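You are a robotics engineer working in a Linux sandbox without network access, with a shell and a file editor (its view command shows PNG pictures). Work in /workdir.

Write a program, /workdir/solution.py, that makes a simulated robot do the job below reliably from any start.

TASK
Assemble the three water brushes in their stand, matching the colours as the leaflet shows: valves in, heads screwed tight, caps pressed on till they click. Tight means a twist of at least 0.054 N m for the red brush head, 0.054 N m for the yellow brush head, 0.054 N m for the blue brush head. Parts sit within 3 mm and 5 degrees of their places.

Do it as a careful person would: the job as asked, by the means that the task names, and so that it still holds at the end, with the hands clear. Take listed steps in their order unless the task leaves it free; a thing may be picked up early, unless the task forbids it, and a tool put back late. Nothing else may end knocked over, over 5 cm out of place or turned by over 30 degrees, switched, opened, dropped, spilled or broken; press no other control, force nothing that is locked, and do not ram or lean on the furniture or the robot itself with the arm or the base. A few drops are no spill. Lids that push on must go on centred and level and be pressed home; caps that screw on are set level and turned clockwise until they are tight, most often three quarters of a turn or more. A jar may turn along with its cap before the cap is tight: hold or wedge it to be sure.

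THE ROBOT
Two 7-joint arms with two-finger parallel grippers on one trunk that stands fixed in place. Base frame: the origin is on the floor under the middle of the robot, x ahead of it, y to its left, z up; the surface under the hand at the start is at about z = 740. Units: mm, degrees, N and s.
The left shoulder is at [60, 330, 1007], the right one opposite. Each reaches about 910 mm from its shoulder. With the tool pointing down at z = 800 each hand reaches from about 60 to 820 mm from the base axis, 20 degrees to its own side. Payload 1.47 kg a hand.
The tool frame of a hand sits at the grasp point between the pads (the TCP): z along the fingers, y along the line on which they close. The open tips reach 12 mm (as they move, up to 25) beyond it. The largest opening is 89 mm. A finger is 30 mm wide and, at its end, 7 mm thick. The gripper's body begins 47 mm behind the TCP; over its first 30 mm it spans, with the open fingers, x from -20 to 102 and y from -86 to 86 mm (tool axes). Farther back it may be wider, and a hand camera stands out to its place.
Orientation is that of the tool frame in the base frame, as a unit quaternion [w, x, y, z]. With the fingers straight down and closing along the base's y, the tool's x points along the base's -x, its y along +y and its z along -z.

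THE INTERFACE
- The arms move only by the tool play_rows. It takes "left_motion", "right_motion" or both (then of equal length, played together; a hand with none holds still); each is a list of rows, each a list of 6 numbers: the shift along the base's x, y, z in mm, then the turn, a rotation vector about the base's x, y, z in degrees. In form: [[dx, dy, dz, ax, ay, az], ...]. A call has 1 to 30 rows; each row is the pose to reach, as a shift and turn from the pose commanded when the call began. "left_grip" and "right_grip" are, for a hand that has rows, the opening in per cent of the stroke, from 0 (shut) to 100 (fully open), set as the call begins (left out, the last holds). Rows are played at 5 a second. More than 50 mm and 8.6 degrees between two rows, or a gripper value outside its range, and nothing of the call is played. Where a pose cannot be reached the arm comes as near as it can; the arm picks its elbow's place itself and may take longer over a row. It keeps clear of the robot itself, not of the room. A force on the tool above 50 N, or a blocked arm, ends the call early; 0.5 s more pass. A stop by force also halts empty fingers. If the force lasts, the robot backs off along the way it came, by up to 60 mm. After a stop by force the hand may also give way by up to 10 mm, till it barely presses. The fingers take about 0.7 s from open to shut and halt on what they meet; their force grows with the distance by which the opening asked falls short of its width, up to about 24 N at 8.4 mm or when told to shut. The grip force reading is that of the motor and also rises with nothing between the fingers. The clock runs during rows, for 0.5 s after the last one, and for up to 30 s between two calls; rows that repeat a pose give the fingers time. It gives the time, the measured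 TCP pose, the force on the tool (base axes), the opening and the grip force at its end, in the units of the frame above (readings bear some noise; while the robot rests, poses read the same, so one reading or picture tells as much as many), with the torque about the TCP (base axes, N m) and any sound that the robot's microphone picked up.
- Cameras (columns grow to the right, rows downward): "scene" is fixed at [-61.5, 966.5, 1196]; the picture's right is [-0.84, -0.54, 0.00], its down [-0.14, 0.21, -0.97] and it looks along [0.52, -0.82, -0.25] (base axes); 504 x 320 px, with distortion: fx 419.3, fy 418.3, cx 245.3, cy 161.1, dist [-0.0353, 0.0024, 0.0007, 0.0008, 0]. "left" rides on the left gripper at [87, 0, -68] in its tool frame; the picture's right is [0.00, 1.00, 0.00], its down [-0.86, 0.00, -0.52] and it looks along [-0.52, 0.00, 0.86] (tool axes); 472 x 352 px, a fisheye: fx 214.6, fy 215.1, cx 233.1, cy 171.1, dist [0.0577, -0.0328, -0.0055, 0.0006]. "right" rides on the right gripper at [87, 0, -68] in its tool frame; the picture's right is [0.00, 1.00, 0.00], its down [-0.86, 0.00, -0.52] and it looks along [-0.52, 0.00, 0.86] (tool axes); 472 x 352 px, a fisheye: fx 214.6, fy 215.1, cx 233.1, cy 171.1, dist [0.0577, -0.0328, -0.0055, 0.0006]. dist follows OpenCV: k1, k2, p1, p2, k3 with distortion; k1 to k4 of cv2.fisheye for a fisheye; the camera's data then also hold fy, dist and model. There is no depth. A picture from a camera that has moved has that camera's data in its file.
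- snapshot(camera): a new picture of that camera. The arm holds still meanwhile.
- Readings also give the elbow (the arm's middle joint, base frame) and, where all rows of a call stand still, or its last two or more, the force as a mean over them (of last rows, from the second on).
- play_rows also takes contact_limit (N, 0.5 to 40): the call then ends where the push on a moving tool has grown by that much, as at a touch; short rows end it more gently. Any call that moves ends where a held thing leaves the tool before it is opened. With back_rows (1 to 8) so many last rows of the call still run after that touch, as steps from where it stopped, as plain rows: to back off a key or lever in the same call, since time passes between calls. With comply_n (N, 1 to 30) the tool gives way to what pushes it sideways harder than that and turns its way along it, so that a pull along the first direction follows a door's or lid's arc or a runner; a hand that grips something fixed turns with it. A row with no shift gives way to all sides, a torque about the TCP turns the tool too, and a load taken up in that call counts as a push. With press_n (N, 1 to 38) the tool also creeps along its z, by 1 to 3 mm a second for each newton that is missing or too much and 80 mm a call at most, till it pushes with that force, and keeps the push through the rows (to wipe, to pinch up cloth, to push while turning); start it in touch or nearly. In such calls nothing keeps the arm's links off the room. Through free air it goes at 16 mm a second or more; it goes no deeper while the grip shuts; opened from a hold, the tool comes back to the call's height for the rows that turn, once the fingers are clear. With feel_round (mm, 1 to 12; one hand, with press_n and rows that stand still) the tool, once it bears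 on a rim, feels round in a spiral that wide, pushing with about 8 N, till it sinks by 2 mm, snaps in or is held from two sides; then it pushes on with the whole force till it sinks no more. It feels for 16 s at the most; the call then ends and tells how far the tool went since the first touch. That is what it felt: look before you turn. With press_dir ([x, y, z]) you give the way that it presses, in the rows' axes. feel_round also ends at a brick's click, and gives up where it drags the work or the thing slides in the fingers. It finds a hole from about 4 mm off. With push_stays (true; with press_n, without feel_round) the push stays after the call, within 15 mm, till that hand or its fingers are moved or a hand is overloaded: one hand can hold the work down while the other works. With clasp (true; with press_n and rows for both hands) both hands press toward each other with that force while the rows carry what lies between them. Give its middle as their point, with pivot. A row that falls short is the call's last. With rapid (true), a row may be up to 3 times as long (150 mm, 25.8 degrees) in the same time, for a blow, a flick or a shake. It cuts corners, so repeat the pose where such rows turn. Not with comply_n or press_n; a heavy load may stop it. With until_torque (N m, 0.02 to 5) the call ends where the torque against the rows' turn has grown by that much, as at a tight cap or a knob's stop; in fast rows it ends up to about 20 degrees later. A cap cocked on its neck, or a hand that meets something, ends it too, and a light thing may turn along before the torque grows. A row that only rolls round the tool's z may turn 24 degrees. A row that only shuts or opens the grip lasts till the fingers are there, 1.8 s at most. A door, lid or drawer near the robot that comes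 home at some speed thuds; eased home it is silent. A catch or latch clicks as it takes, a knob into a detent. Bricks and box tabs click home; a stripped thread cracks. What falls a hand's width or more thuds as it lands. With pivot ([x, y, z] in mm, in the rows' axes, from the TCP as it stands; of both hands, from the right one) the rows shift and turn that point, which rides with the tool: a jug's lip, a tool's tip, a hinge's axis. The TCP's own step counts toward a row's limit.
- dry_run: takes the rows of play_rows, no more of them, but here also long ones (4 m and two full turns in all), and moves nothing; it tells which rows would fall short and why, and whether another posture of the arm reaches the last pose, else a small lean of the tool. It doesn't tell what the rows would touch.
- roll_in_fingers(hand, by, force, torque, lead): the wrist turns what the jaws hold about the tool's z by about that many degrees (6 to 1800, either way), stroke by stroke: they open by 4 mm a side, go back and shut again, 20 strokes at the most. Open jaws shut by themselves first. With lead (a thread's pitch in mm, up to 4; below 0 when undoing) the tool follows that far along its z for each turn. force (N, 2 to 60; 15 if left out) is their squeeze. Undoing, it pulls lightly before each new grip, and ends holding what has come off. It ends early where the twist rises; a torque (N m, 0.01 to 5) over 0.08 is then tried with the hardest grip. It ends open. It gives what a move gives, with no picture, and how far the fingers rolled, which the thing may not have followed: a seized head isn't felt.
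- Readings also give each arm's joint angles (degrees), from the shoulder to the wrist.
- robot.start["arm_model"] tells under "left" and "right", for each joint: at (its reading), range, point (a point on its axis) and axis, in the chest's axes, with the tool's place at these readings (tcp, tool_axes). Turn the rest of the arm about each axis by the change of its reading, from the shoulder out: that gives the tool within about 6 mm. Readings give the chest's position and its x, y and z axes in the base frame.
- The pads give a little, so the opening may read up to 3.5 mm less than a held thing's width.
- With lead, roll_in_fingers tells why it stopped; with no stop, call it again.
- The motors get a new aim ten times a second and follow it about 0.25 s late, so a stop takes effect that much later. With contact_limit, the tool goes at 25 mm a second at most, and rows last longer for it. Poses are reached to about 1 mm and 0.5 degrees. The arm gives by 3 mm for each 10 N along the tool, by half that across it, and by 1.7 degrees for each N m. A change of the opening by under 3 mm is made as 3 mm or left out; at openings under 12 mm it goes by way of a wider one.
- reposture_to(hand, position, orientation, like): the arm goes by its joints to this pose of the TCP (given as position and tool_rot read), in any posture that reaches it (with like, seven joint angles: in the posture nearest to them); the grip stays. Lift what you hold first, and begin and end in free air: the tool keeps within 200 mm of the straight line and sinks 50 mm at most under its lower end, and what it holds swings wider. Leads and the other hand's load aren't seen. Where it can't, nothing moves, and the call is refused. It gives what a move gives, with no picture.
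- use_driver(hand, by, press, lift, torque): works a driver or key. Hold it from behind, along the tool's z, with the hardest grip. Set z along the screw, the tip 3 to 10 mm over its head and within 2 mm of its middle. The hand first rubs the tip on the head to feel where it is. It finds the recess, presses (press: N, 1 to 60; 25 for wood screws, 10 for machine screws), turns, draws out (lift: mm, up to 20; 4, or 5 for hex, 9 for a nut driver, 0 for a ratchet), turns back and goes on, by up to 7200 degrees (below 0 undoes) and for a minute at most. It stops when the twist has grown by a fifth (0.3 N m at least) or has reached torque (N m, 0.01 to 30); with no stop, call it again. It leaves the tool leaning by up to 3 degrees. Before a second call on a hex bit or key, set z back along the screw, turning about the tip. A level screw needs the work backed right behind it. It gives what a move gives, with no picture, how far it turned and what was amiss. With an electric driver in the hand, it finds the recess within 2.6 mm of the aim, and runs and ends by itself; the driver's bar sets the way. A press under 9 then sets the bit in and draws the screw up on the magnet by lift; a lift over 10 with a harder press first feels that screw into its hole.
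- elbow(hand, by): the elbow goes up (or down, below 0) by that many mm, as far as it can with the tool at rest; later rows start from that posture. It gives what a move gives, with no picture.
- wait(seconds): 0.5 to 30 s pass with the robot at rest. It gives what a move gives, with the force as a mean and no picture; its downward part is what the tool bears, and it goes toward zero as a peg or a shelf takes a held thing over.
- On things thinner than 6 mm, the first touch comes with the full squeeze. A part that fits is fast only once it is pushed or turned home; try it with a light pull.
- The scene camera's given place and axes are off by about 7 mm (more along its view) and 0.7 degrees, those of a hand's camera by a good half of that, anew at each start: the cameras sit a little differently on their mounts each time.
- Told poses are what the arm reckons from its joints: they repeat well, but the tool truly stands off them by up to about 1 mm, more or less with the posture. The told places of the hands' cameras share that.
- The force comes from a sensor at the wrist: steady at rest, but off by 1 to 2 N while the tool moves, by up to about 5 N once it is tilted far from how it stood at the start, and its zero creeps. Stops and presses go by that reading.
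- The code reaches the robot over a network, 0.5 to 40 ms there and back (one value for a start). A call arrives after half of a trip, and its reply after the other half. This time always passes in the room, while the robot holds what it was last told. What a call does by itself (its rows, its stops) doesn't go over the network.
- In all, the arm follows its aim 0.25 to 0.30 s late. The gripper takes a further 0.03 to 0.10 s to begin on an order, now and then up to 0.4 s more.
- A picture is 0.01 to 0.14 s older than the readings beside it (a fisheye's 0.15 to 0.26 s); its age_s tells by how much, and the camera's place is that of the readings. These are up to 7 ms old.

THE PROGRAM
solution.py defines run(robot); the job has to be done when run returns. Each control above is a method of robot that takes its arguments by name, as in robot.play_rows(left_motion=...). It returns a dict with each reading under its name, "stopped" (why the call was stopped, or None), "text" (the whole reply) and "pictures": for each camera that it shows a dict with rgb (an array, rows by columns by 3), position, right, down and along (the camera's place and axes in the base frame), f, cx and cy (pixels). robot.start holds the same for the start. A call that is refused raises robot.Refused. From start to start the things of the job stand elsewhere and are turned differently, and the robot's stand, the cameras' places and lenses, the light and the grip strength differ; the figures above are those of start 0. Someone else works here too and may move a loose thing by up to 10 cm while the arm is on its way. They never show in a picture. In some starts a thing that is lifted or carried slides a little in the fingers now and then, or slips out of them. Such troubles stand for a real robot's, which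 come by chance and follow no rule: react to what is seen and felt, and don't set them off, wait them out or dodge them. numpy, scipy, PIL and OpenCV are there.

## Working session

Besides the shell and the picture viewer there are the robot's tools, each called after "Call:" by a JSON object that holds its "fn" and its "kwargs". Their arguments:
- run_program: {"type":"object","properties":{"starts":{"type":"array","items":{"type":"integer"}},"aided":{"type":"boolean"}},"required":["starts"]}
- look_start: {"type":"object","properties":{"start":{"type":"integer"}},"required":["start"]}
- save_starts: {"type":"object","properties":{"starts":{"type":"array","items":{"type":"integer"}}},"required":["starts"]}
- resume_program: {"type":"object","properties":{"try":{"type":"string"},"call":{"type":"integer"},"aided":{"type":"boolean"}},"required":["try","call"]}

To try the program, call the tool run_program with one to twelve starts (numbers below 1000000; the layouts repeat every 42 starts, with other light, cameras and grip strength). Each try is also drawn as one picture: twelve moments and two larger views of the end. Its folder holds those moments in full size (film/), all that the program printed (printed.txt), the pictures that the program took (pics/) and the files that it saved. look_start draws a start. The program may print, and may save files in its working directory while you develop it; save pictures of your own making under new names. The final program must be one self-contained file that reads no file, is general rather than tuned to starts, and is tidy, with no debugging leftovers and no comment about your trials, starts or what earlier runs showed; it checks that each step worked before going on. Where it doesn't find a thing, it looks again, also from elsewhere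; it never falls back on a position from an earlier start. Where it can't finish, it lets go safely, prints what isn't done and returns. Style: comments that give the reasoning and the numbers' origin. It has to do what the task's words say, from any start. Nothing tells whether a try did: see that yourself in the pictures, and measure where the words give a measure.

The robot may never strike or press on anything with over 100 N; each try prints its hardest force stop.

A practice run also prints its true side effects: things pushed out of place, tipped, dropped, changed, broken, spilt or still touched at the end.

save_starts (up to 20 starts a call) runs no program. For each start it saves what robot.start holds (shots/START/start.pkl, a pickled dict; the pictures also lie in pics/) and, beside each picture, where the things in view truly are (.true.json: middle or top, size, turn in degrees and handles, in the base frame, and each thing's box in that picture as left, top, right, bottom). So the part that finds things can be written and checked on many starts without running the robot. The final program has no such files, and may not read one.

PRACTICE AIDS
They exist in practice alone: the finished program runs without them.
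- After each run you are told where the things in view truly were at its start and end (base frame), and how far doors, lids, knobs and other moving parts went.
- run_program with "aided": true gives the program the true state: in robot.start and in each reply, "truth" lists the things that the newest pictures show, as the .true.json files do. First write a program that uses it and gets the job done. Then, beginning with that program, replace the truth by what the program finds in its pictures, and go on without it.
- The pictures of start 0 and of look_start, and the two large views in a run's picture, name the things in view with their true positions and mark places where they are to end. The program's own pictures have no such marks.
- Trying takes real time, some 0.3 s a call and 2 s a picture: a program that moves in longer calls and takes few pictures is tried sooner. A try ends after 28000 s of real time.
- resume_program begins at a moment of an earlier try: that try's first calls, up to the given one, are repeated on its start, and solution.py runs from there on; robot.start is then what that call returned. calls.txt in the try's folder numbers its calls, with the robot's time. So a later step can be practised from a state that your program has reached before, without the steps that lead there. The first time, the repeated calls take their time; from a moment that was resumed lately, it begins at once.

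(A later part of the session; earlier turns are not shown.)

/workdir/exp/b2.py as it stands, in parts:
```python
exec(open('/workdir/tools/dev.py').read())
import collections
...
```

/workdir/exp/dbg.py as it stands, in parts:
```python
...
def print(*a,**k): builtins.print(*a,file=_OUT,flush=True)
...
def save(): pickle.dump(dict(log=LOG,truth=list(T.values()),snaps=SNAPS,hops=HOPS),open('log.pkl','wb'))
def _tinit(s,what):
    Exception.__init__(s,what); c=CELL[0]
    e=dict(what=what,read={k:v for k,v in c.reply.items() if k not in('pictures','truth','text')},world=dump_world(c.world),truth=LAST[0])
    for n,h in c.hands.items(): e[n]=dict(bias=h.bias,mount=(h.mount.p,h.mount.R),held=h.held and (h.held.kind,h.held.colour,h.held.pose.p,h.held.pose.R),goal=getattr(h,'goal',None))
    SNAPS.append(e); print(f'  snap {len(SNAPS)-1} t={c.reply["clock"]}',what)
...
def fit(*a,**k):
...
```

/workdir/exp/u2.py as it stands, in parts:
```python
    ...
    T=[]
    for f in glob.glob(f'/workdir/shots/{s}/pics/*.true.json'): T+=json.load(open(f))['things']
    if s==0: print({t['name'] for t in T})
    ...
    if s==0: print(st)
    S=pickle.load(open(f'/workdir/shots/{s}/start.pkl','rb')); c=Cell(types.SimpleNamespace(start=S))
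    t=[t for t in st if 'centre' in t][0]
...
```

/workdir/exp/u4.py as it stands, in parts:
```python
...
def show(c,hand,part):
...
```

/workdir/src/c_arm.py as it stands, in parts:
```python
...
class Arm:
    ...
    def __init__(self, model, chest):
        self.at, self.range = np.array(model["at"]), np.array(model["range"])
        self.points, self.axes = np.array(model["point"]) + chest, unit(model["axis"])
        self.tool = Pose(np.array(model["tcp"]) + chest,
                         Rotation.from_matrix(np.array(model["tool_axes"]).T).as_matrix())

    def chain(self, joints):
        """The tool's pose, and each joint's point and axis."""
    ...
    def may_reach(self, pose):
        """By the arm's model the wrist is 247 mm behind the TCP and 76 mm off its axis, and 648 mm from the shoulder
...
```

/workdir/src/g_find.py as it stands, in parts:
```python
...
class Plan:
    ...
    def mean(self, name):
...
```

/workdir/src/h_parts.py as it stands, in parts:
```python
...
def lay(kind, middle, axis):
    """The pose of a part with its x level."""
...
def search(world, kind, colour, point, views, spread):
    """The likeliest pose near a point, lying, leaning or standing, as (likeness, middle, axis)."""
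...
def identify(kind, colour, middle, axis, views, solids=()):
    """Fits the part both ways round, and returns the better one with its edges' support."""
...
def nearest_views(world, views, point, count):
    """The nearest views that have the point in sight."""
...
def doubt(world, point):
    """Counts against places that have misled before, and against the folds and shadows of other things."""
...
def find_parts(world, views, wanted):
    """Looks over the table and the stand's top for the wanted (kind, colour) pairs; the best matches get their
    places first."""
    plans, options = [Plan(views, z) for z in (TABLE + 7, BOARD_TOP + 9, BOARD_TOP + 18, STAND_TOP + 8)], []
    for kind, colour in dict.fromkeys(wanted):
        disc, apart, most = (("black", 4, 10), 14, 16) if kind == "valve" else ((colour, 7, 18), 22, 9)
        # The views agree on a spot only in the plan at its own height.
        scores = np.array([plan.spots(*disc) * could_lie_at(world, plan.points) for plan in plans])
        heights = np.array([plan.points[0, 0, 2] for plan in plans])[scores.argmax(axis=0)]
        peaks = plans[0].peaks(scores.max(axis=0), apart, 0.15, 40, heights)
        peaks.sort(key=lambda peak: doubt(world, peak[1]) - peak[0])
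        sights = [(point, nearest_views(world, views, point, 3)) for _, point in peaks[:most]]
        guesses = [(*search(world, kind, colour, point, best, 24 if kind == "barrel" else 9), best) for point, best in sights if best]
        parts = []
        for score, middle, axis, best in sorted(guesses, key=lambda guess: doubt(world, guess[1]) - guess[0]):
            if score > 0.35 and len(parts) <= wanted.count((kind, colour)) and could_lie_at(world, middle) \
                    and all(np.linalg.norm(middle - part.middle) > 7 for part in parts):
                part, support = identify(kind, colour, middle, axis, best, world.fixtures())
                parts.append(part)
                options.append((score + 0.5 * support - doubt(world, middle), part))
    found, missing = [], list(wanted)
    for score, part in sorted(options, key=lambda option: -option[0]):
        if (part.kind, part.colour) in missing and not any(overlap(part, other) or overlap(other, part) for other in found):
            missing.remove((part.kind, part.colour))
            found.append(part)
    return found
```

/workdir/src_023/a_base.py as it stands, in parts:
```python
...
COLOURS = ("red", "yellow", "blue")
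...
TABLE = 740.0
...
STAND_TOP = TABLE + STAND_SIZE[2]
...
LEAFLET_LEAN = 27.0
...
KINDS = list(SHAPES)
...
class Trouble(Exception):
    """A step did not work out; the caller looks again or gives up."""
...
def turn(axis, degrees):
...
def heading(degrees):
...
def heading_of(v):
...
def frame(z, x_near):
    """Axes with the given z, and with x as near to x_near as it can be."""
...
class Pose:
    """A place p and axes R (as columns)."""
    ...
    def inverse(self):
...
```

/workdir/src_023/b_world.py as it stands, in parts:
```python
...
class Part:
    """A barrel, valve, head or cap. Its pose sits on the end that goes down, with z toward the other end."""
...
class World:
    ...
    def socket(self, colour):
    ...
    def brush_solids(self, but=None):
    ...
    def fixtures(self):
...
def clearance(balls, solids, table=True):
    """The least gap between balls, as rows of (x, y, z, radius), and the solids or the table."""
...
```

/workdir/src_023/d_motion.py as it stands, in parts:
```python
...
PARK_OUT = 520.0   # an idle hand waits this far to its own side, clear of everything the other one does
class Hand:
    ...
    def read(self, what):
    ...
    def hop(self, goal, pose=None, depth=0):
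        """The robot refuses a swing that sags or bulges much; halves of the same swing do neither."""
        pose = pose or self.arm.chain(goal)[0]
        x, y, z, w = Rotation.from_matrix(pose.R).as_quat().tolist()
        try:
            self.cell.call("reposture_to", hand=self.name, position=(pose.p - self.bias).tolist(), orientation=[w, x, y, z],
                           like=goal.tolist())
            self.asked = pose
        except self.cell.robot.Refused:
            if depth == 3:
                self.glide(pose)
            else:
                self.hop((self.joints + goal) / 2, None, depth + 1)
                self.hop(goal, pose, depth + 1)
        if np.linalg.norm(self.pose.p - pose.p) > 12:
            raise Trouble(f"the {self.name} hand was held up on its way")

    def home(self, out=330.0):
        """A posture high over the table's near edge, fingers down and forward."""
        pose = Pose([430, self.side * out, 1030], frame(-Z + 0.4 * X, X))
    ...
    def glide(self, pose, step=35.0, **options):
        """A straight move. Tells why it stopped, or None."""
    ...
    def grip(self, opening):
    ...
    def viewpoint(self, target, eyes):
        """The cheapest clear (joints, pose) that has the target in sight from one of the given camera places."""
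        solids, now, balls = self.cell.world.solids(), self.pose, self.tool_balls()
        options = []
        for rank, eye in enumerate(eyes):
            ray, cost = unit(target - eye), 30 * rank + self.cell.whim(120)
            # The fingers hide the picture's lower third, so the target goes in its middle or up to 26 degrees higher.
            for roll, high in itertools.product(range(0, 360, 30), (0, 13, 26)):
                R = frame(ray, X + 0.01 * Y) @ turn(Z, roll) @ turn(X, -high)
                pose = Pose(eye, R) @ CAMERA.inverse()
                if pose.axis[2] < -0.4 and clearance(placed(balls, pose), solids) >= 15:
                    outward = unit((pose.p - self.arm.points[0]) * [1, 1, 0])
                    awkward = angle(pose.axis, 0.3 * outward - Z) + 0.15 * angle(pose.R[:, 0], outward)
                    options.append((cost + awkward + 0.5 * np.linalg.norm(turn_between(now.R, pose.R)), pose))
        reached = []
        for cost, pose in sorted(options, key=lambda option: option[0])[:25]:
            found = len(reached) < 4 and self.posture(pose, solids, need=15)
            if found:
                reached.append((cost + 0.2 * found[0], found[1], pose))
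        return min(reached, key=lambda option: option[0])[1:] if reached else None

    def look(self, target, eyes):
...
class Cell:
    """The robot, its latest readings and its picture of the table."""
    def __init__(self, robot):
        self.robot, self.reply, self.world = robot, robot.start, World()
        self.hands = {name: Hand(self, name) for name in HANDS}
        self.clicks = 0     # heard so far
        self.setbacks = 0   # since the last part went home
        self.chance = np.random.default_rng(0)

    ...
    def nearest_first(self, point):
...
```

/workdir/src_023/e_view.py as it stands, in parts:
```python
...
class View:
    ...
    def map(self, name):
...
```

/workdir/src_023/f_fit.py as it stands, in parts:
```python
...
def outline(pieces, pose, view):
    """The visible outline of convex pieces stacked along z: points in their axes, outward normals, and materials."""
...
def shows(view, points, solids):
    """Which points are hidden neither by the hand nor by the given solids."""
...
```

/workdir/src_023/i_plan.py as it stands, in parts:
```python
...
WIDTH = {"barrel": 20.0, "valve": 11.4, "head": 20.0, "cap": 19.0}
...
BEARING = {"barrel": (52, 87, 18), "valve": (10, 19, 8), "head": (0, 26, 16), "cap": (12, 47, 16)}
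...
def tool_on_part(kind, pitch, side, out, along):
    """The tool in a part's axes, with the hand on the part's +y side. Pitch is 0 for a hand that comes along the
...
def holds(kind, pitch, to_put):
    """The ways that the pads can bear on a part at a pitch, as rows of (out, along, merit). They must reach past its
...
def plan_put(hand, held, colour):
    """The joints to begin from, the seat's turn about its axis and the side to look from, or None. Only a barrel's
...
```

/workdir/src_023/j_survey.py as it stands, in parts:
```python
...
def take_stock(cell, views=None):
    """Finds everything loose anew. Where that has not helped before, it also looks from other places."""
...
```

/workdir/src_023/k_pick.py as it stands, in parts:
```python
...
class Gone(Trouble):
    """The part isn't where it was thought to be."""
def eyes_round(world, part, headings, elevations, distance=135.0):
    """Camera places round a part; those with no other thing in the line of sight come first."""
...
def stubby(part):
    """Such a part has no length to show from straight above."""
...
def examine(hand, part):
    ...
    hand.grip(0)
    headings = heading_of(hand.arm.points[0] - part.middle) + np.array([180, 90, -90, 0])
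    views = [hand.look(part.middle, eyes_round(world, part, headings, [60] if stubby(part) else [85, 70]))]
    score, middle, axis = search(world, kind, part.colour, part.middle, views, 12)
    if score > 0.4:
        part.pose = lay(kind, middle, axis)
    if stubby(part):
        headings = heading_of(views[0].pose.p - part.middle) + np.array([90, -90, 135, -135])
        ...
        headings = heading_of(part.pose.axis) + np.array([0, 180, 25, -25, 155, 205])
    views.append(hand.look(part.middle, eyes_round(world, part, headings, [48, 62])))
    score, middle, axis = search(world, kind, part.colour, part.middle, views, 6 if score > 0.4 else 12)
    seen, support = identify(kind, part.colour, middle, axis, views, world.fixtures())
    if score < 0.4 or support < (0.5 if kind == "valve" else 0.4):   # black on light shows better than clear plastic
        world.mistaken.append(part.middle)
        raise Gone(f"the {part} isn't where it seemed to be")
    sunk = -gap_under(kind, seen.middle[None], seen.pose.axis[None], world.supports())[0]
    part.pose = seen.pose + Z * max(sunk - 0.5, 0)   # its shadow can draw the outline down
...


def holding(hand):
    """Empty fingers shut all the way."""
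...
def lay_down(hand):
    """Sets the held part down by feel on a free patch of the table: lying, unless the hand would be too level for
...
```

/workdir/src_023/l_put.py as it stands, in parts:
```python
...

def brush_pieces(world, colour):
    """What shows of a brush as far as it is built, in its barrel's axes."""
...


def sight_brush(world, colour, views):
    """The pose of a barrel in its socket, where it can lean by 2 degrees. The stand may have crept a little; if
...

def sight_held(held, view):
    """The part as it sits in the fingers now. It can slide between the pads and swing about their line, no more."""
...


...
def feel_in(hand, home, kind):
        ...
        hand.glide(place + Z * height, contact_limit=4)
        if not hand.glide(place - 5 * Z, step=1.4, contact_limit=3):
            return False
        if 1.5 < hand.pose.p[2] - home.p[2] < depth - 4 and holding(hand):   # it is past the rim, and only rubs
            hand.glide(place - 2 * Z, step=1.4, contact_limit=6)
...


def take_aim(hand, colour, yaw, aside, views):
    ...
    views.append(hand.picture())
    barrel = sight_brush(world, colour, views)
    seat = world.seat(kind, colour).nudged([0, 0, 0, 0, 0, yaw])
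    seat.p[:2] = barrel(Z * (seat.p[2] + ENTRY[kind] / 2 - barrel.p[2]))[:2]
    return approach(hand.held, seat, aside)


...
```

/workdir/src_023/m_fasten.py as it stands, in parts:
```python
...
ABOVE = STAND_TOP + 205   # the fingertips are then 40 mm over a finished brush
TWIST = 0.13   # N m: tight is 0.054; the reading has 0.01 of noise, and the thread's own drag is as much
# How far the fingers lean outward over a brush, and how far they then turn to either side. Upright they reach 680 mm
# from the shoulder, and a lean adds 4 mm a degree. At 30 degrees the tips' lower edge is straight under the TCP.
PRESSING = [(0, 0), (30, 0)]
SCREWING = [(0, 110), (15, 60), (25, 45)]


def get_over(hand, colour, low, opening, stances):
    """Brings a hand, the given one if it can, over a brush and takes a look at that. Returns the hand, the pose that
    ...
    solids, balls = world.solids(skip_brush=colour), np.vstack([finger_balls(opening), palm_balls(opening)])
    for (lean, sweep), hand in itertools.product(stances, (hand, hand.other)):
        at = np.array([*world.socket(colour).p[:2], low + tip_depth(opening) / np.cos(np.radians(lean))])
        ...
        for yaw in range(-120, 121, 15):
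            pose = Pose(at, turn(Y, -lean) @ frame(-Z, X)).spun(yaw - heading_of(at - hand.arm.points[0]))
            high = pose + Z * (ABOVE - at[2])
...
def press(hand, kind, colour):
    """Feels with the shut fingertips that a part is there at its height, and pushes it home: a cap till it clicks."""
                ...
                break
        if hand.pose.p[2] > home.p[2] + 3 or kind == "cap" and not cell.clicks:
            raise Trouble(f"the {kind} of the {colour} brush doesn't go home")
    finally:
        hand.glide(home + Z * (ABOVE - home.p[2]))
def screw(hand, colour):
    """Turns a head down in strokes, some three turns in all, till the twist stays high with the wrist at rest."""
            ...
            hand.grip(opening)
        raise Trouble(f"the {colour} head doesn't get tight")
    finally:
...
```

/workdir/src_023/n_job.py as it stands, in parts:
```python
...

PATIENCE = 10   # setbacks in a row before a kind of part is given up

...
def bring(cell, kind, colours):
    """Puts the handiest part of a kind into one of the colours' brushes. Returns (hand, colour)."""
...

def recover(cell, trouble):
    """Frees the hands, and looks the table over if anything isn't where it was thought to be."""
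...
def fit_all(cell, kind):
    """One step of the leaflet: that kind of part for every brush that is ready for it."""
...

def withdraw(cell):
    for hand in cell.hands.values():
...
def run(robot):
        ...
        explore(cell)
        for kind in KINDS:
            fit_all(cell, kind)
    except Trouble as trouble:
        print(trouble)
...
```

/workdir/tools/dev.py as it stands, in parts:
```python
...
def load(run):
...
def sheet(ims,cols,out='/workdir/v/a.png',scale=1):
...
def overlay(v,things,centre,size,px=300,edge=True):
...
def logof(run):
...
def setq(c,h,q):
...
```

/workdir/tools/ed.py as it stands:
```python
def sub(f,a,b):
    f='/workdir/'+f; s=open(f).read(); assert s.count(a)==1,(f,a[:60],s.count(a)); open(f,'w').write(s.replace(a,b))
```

View /workdir/v/a.png

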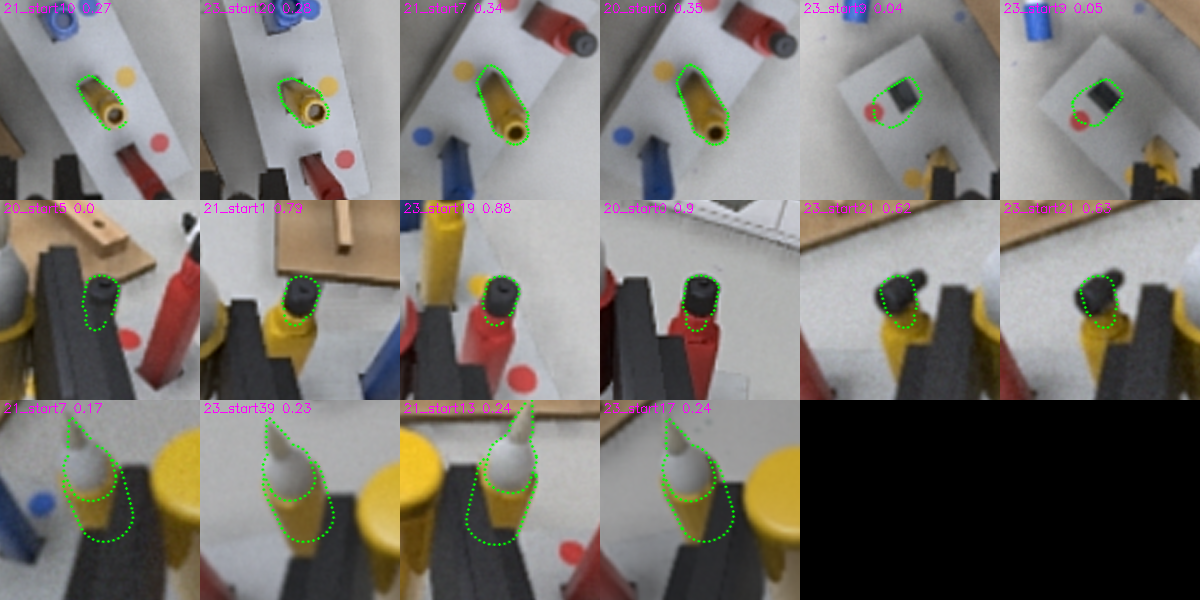

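```bash
cd /workdir; export OMP_NUM_THREADS=1; python - <<'E'
exec(open('tools/ed.py').read())
# arm limits, posture check
sub('src/c_arm.py','''        self.points, self.axes = np.array(model["point"]) + chest''','''        self.range[5, 0] += 11   # with the wrist bent back nearly all the way, the robot often picks a posture of its own
        self.points, self.axes = np.array(model["point"]) + chest''')
sub('src/d_motion.py','''            raise Trouble(f"the {self.name} hand was held up on its way")
''','''            raise Trouble(f"the {self.name} hand was held up on its way")
        if np.linalg.norm(self.read("elbow") - self.arm.chain(goal)[1][3]) > 60:
            raise Trouble(f"the {self.name} arm took another posture than the one that was checked")
''')
sub('src/d_motion.py','''if pose.axis[2] < -0.4 and clearance(''','''if pose.axis[2] < -0.4 and self.arm.may_reach(pose) and clearance(''')
sub('src/d_motion.py','''self.setbacks = 0   # since the last part went home''','''self.setbacks = 0   # since the work last got further than ever''')
# examine
sub('src/k_pick.py','''    headings = heading_of(hand.arm.points[0] - part.middle) + np.array([180, 90, -90, 0])
    views = [hand.look(part.middle, eyes_round(world, part, headings, [60] if stubby(part) else [85, 70]))]
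    score, middle, axis = search(world, kind, part.colour, part.middle, views, 12)
    if score > 0.4:
        part.pose = lay(kind, middle, axis)
''','''    expected, toward_arm = part.middle, heading_of(hand.arm.points[0] - part.middle)
    last_resort = eyes_round(world, part, toward_arm + np.array([0, 25, -25]), [55, 42], 170.0)   # for a far part
    eyes = eyes_round(world, part, toward_arm + np.array([180, 90, -90, 0]), [60] if stubby(part) else [85, 70])
    world.mistaken.append(expected)   # till the pictures bear it out
    views = [hand.look(expected, eyes + last_resort)]
    score, middle, axis = search(world, kind, part.colour, expected, views, 12)
    if score > 0.4:
        part.pose = lay(kind, middle, axis)
''')
sub('src/k_pick.py','''    views.append(hand.look(part.middle, eyes_round(world, part, headings, [48, 62])))
    score, middle, axis = search(world, kind, part.colour, part.middle, views, 6 if score > 0.4 else 12)
    seen, support = identify(kind, part.colour, middle, axis, views, world.fixtures())
    if score < 0.4 or support < (0.5 if kind == "valve" else 0.4):   # black on light shows better than clear plastic
        world.mistaken.append(part.middle)
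        raise Gone(f"the {part} isn't where it seemed to be")
''','''    last_resort = [eye for eye in last_resort if np.linalg.norm(eye - views[0].pose.p) > 50]
    views.append(hand.look(part.middle, eyes_round(world, part, headings, [48, 62]) + last_resort))
    # One picture alone may have misled, so the search also begins anew where the part was expected.
    guesses = [search(world, kind, part.colour, point, views, spread) for point, spread in ((part.middle, 6), (expected, 12))]
    score, middle, axis = max(guesses, key=lambda guess: guess[0])
    seen, support = identify(kind, part.colour, middle, axis, views, world.fixtures())
    if score < 0.4 or support < (0.57 if kind == "valve" else 0.4):   # black on light shows better than clear plastic
        raise Gone(f"the {part} isn't where it seemed to be")
    world.mistaken.pop()
''')
# put
sub('src/l_put.py','''def brush_pieces(''','''class Amiss(Trouble):
    """The top part of a brush is missing or sits wrongly."""

    def __init__(self, what, colour):
        super().__init__(what)
        self.colour = colour


def brush_pieces(''')
sub('src/l_put.py','''def sight_held(''','''def check_top(world, colour, barrel, view):
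    """Before it is covered, the last part put in must show where it belongs. A valve in its seat has an edge along 0.8
    of its outline or more, one that lies across the neck along 0.6; of a clear barrel, far less may show."""
    kind = world.built[colour][-1] if world.built[colour] else None
    if kind in ("barrel", "valve"):
        pose = barrel + barrel.axis * (world.seat(kind, colour).p[2] - barrel.p[2])
        pieces, solids = Part(kind, colour, pose).pieces()[kind == "valve":], world.fixtures() + world.brush_solids(but=colour)
        if shows(view, pose(outline(pieces, pose, view)[0]), solids).mean() > 0.5 \\
                and fit(pieces, pose, [view], [0.7, 0.7, 0.5, 0, 0, 0], reach=2.5, solids=solids)[1] < (0.7 if kind == "valve" else 0.15):
            raise Amiss(f"the {kind} of the {colour} brush doesn't show as it should", colour)


def sight_held(''')
sub('src/l_put.py','''    barrel = sight_brush(world, colour, views)
    seat = world''','''    barrel = sight_brush(world, colour, views)
    if len(views) == 1:
        check_top(world, colour, barrel, views[0])
    seat = world''')
sub('src/l_put.py','''        if not hand.glide(place - 5 * Z, step=1.4, contact_limit=3):
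            return False
''','''        stopped = hand.glide(place - 5 * Z, step=1.4, contact_limit=3)
        if not stopped or "blocked" in stopped:   # there is nothing under the part, or something under the arm
            return False
''')
# fasten
sub('src/m_fasten.py','''# How far the fingers lean outward over a brush, and how far they then turn to either side. Upright they reach 680 mm
# from the shoulder, and a lean adds 4 mm a degree. At 30 degrees the tips' lower edge is straight under the TCP.
PRESSING = [(0, 0), (30, 0)]
SCREWING = [(0, 110), (15, 60), (25, 45)]
''','''# How far the fingers lean outward over a brush, how they are rolled for that, and how far they then turn to either side.
# Upright they reach 680 mm from the shoulder, and a lean adds 4 mm a degree. Rolled and leaning by 16 degrees, the shut
# tips have a long, level edge straight under the TCP; a corner would catch in a barrel's mouth.
PRESSING = [(0, 0, 0), (16, 90, 0), (16, -90, 0)]
SCREWING = [(0, 0, 110), (15, 0, 60), (25, 0, 45)]
''')
sub('src/m_fasten.py','for (lean, sweep), hand in','for (lean, roll, sweep), hand in')
sub('src/m_fasten.py','Pose(at, turn(Y, -lean) @ frame(-Z, X))','Pose(at, turn(Y, -lean) @ frame(-Z, heading(roll)))')
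sub('src/m_fasten.py','''        if hand.pose.p[2] > home.p[2] + 3 or kind == "cap" and not cell.clicks:
            raise Trouble(f"the {kind} of the {colour} brush doesn't go home")
''','''        if not cell.clicks and (kind == "cap" or hand.pose.p[2] > home.p[2] + 3):
            raise Amiss(f"the {kind} of the {colour} brush doesn't go home", colour)
        if hand.pose.p[2] > home.p[2] + 3:
            raise Trouble(f"the {colour} brush stands too tall")
''')
sub('src/m_fasten.py','''raise Trouble(f"the {colour} head doesn't get tight")''','''raise Amiss(f"the {colour} head doesn't get tight", colour)''')
open('src/m_fasten.py','a').write('''

def take_out(hand, colour):
    """Lifts the top part off a brush, however it sits there. The tips keep over what it should have gone into."""
    world, kind = hand.cell.world, hand.cell.world.built[colour][-1]
    seat = world.seat(kind, colour)
    hand, at, _ = get_over(hand, colour, seat.p[2] + BEARING[kind][0] + (2.5 if kind == "valve" else 14), WIDTH[kind] + 22,
                           [(lean, 0, 0) for lean in (0, 15)])
    hand.glide(at, contact_limit=3)
    hand.grip(0)
    world.fast.discard((world.built[colour].pop(), colour))
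    hand.held = Part(kind, None if kind == "valve" else colour, hand.pose.inverse() @ seat)
    hand.glide(at + Z * (ABOVE - at.p[2]), step=10.0)
''')
s=open('src/n_job.py').read()
a=s.index('def recover'); b=s.index('def withdraw')
s=s[:a]+'''def free_hands(cell):
    """Lays down what the hands hold. Tells if one has lost its part."""
    lost = False
    for hand in cell.hands.values():
        if holding(hand):
            lay_down(hand)
        elif hand.held:
            hand.held, lost = None, True
    return lost


def recover(cell, trouble):
    """Undoes what went wrong, and looks the table over if anything isn't where it was thought to be."""
    lost = free_hands(cell)
    if isinstance(trouble, Amiss):
        take_out(cell.nearest_first(cell.world.socket(trouble.colour).p)[0], trouble.colour)
        free_hands(cell)
    if lost or isinstance(trouble, (Gone, StandMoved, Amiss)) or cell.setbacks % 3 == 0:
        take_stock(cell)


def next_step(world, colours):
    """The leaflet's first kind of part that isn't home in all of these brushes, and those that lack it."""
    for kind in KINDS:
        lacking = [colour for colour in colours if (kind, colour) not in world.fast]
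        if lacking:
            return kind, lacking
    return None, []


def fit_one(cell, kind, colours):
    """Gets a part of that kind home in one of the brushes; one that is in already comes first."""
    world = cell.world
    colour = next((colour for colour in colours if kind in world.built[colour]), None)
    if colour:
        hand = cell.nearest_first(world.socket(colour).p)[0]
    else:
        cell.clicks = 0
        hand, colour = bring(cell, kind, colours)
    if kind == "head":
        screw(hand, colour)
    else:
        press(hand, kind, colour)
    world.fast.add((kind, colour))


def assemble(cell):
    """Takes the leaflet's steps in turn, each for all three brushes, and tries anew what fails."""
    world, colours, trouble, most = cell.world, list(COLOURS), None, 0
    while next_step(world, colours)[0]:
        try:
            if trouble:
                recover(cell, trouble)
            kind, lacking = next_step(world, colours)
            # One stubborn brush shall not hold up the others.
            fit_one(cell, kind, lacking if cell.setbacks < 3 else [lacking[cell.setbacks % len(lacking)]])
            trouble = None
        except (Trouble, cell.robot.Refused) as error:
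            print(error)
            cell.setbacks, trouble = cell.setbacks + 1, error
        if len(world.fast) > most:
            cell.setbacks, most = 0, len(world.fast)
        elif cell.setbacks >= PATIENCE:
            cell.setbacks, colours = 0, [colour for colour in colours if colour not in next_step(world, colours)[1]]


'''+s[b:]
s=s.replace('''        for kind in KINDS:
            fit_all(cell, kind)
''','''        assemble(cell)
''').replace("PATIENCE = 10   # setbacks in a row before a kind of part is given up","PATIENCE = 12   # setbacks in a row before the brushes that lack a part are given up")
open('src/n_job.py','w').write(s)
E
sed -i 's/^def _tinit(s,what):/def _tinit(s,what):/' exp/dbg.py; ./build.sh exp/dbg.py
cat > exp/p2.py <<'E'
# can every socket be served (put with typical holds, press, screw) in every layout?
exec(open('/workdir/tools/dev.py').read())
import json
def truth_of(s):
    T={}
    for f in glob.glob(f'/workdir/shots/{s}/pics/*.true.json'):
        d=json.load(open(f)); d=d if isinstance(d,list) else d.get('things',d)
        for t in d: T[t['name'],tuple(t.get('centre',t.get('top',[])))]=t
    return list(T.values())
for s in map(int,sys.argv[1:]):
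    st=pickle.load(open(f'/workdir/shots/{s}/start.pkl','rb')); c=Cell(types.SimpleNamespace(start=st)); w=c.world; T=truth_of(s)
    t=[t for t in T if 'stand' in t['name'] and 'centre' in t]
    if not t: print(s,'no stand'); continue
    t=t[0]; R=turn(Z,t['yaw']); w.stand=Pose(np.r_[t['centre'][:2],STAND_TOP],R); w.slots=dict(red=-56.,yellow=0.,blue=56.)
    w.leaflet=Pose([t['centre'][0]+190,0,TABLE],turn(Y,LEAFLET_LEAN)@np.column_stack([-Y,Z,-X]))
    for h in c.hands.values(): setq(c,h,h.home(PARK_OUT))
    out=[]
    for kind,pitches in(('barrel',(45,70)),('valve',(0,60)),('head',(45,70,90)),('cap',(45,70,90))):
        for colour in COLOURS:
            for k in COLOURS: w.built[k]=KINDS[:KINDS.index(kind)+(k!=colour)]
            w.fast={('head',k) for k in COLOURS}
            for p in pitches:
                tb=holds(kind,p,True); o,a,_=tb[tb[:,2].argmax()]; held=Part(kind,colour,tool_on_part(kind,p,1,o,a).inverse())
                no=[h.name[0] for h in c.hands.values() if plan_put(h,held,colour) is None]
                if no: out.append(f"{kind[0]}{colour[0]}{p}{''.join(no)}")
    print(s,t['centre'][:2],t['yaw'],' '.join(out),flush=True)
E
(timeout 550 python exp/p2.py $(seq 0 20) > v/p2a.txt 2>&1 &); timeout 550 python exp/p2.py $(seq 21 41) > v/p2b.txt 2>&1; sleep 10; cut -c1-200 v/p2a.txt v/p2b.txt
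```

```text
2264 solution.py
0 [542.0, -48.0] 104.0 br70r by70r hy90r
1 [536.0, 79.0] 8.0 
2 [587.0, 39.0] 16.0 
3 [532.0, -1.0] 67.0 by70l bb70l
4 [553.0, 67.0] -54.0 
5 [646.0, 93.0] -179.0 vr0r vy0r
6 [675.0, 47.0] -160.0 br45r br70r by70r vr0lr vy0r hr90r
7 [529.0, -107.0] 100.0 br70r bb70r
8 [549.0, -52.0] -166.0 
9 [646.0, -3.0] 178.0 vr0lr
10 [601.0, 57.0] -4.0 vb0r
11 [556.0, 59.0] 83.0 bb70l
12 [583.0, 13.0] 68.0 hy90l
13 [608.0, -126.0] 178.0 vr0l vy0l
14 [573.0, 98.0] -97.0 br70l vr0r
15 [593.0, -45.0] 15.0 
16 [564.0, -37.0] -92.0 
21 [545.0, 26.0] -44.0 
22 [520.0, -4.0] 61.0 by70l bb70l
23 [554.0, -51.0] 0.0 
24 [545.0, -72.0] 15.0 
25 [536.0, -17.0] 40.0 
26 [555.0, 3.0] -133.0 bb70l hy90l
27 [602.0, 63.0] -21.0 
28 [524.0, -2.0] 111.0 br70r
29 [574.0, 93.0] 179.0 vr0r
30 [530.0, -120.0] -9.0 
31 [597.0, -15.0] -18.0 
32 [521.0, -27.0] -140.0 bb70l
33 [570.0, -10.0] -90.0 
34 [606.0, 1.0] 29.0 bb70r hb90r
35 [641.0, -5.0] -109.0 vr0r hy90l
36 [578.0, -40.0] -63.0 
```

```bash
cd /workdir; export OMP_NUM_THREADS=1; cat v/p2a.txt v/p2b.txt | awk '$1>16&&$1<21||$1>36'; cat > exp/s3.py <<'E'
exec(open('/workdir/tools/dev.py').read())
run='023_start9'; L=logof(run); ims=[]
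for idx,nxt,kind,colour,p in ((range(14),14,'head','yellow',[605,-374,750]),(range(41,55),55,'barrel','red',[718,244,770])):
    p=np.array(p,float); V=[]
    for k in idx:
        if L[k]['tag']=='survey':
            e=dict(L[k]); ref=[x for x in L if x['cam']==e['cam']][-1]; e.update(mount=ref['mount'],bias=ref['bias'],white=ref['white']); V.append(at(e,0)[2])
    w=at(L[nxt],0)[0].world; best=nearest_views(w,V,p,3)
    print([f'{q} {q.middle.round()}' for q in w.loose])
    s,m,a=search(w,kind,colour,p,best,12); print(s,m,a,doubt(w,m))
    for v in best: ims.append(overlay(v,[],p,160,200))
sheet(ims,6)
E
python exp/s3.py
```

```text
['blue cap [ 709. -350.  750.]', 'blue head [779. -12. 750.]', 'red cap [591. -90. 759.]', 'red head [ 770. -121.  758.]', 'blue barrel [619. 292. 767.]', 'valve [752. 444. 745.]', 'yellow barrel [622. 354. 767.]', 'valve [691. 318. 760.]', 'yellow cap [ 589. -186.  760.]', 'red barrel [615. 231. 767.]', 'valve [705. 179. 753.]']
0.8403762788204878 [ 621.89 -376.59  750.37] [-1.    0.05  0.01] 0.25
['blue cap [ 708. -351.  751.]', 'blue head [779. -12. 749.]', 'red cap [591. -90. 759.]', 'yellow cap [ 589. -186.  759.]', 'red head [ 770. -121.  758.]', 'valve [777. 200. 745.]', 'valve [420. 200. 752.]', 'valve [752. 444. 742.]']
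0.8662080172208473 [717.77 244.86 771.88] [0.48 0.88 0.02] 0.0
```

View /workdir/v/a.png

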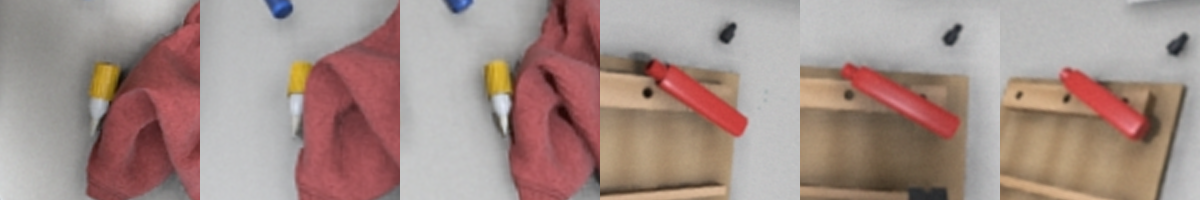

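```bash
cd /workdir; export OMP_NUM_THREADS=1; python - <<'E'
exec(open('tools/ed.py').read())
sub('src/h_parts.py','len(parts) <= wanted.count((kind, colour)) and','len(parts) < wanted.count((kind, colour)) + 3 and')
E
python exp/s1.py head 023_start9 | cut -c1-200; ./build.sh exp/dbg.py
```

```text
023_start9 13 6 missed [('yellow brush head', [605.0, -374.0, 750.0], 90)] false ['yellow head [ 586. -176.  759.]']
023_start9 54 14 missed [('yellow brush head', [605.0, -374.0, 750.0], 90)] false ['yellow head [ 586. -176.  758.]']
6 missed 2 false 2
2264 solution.py
```

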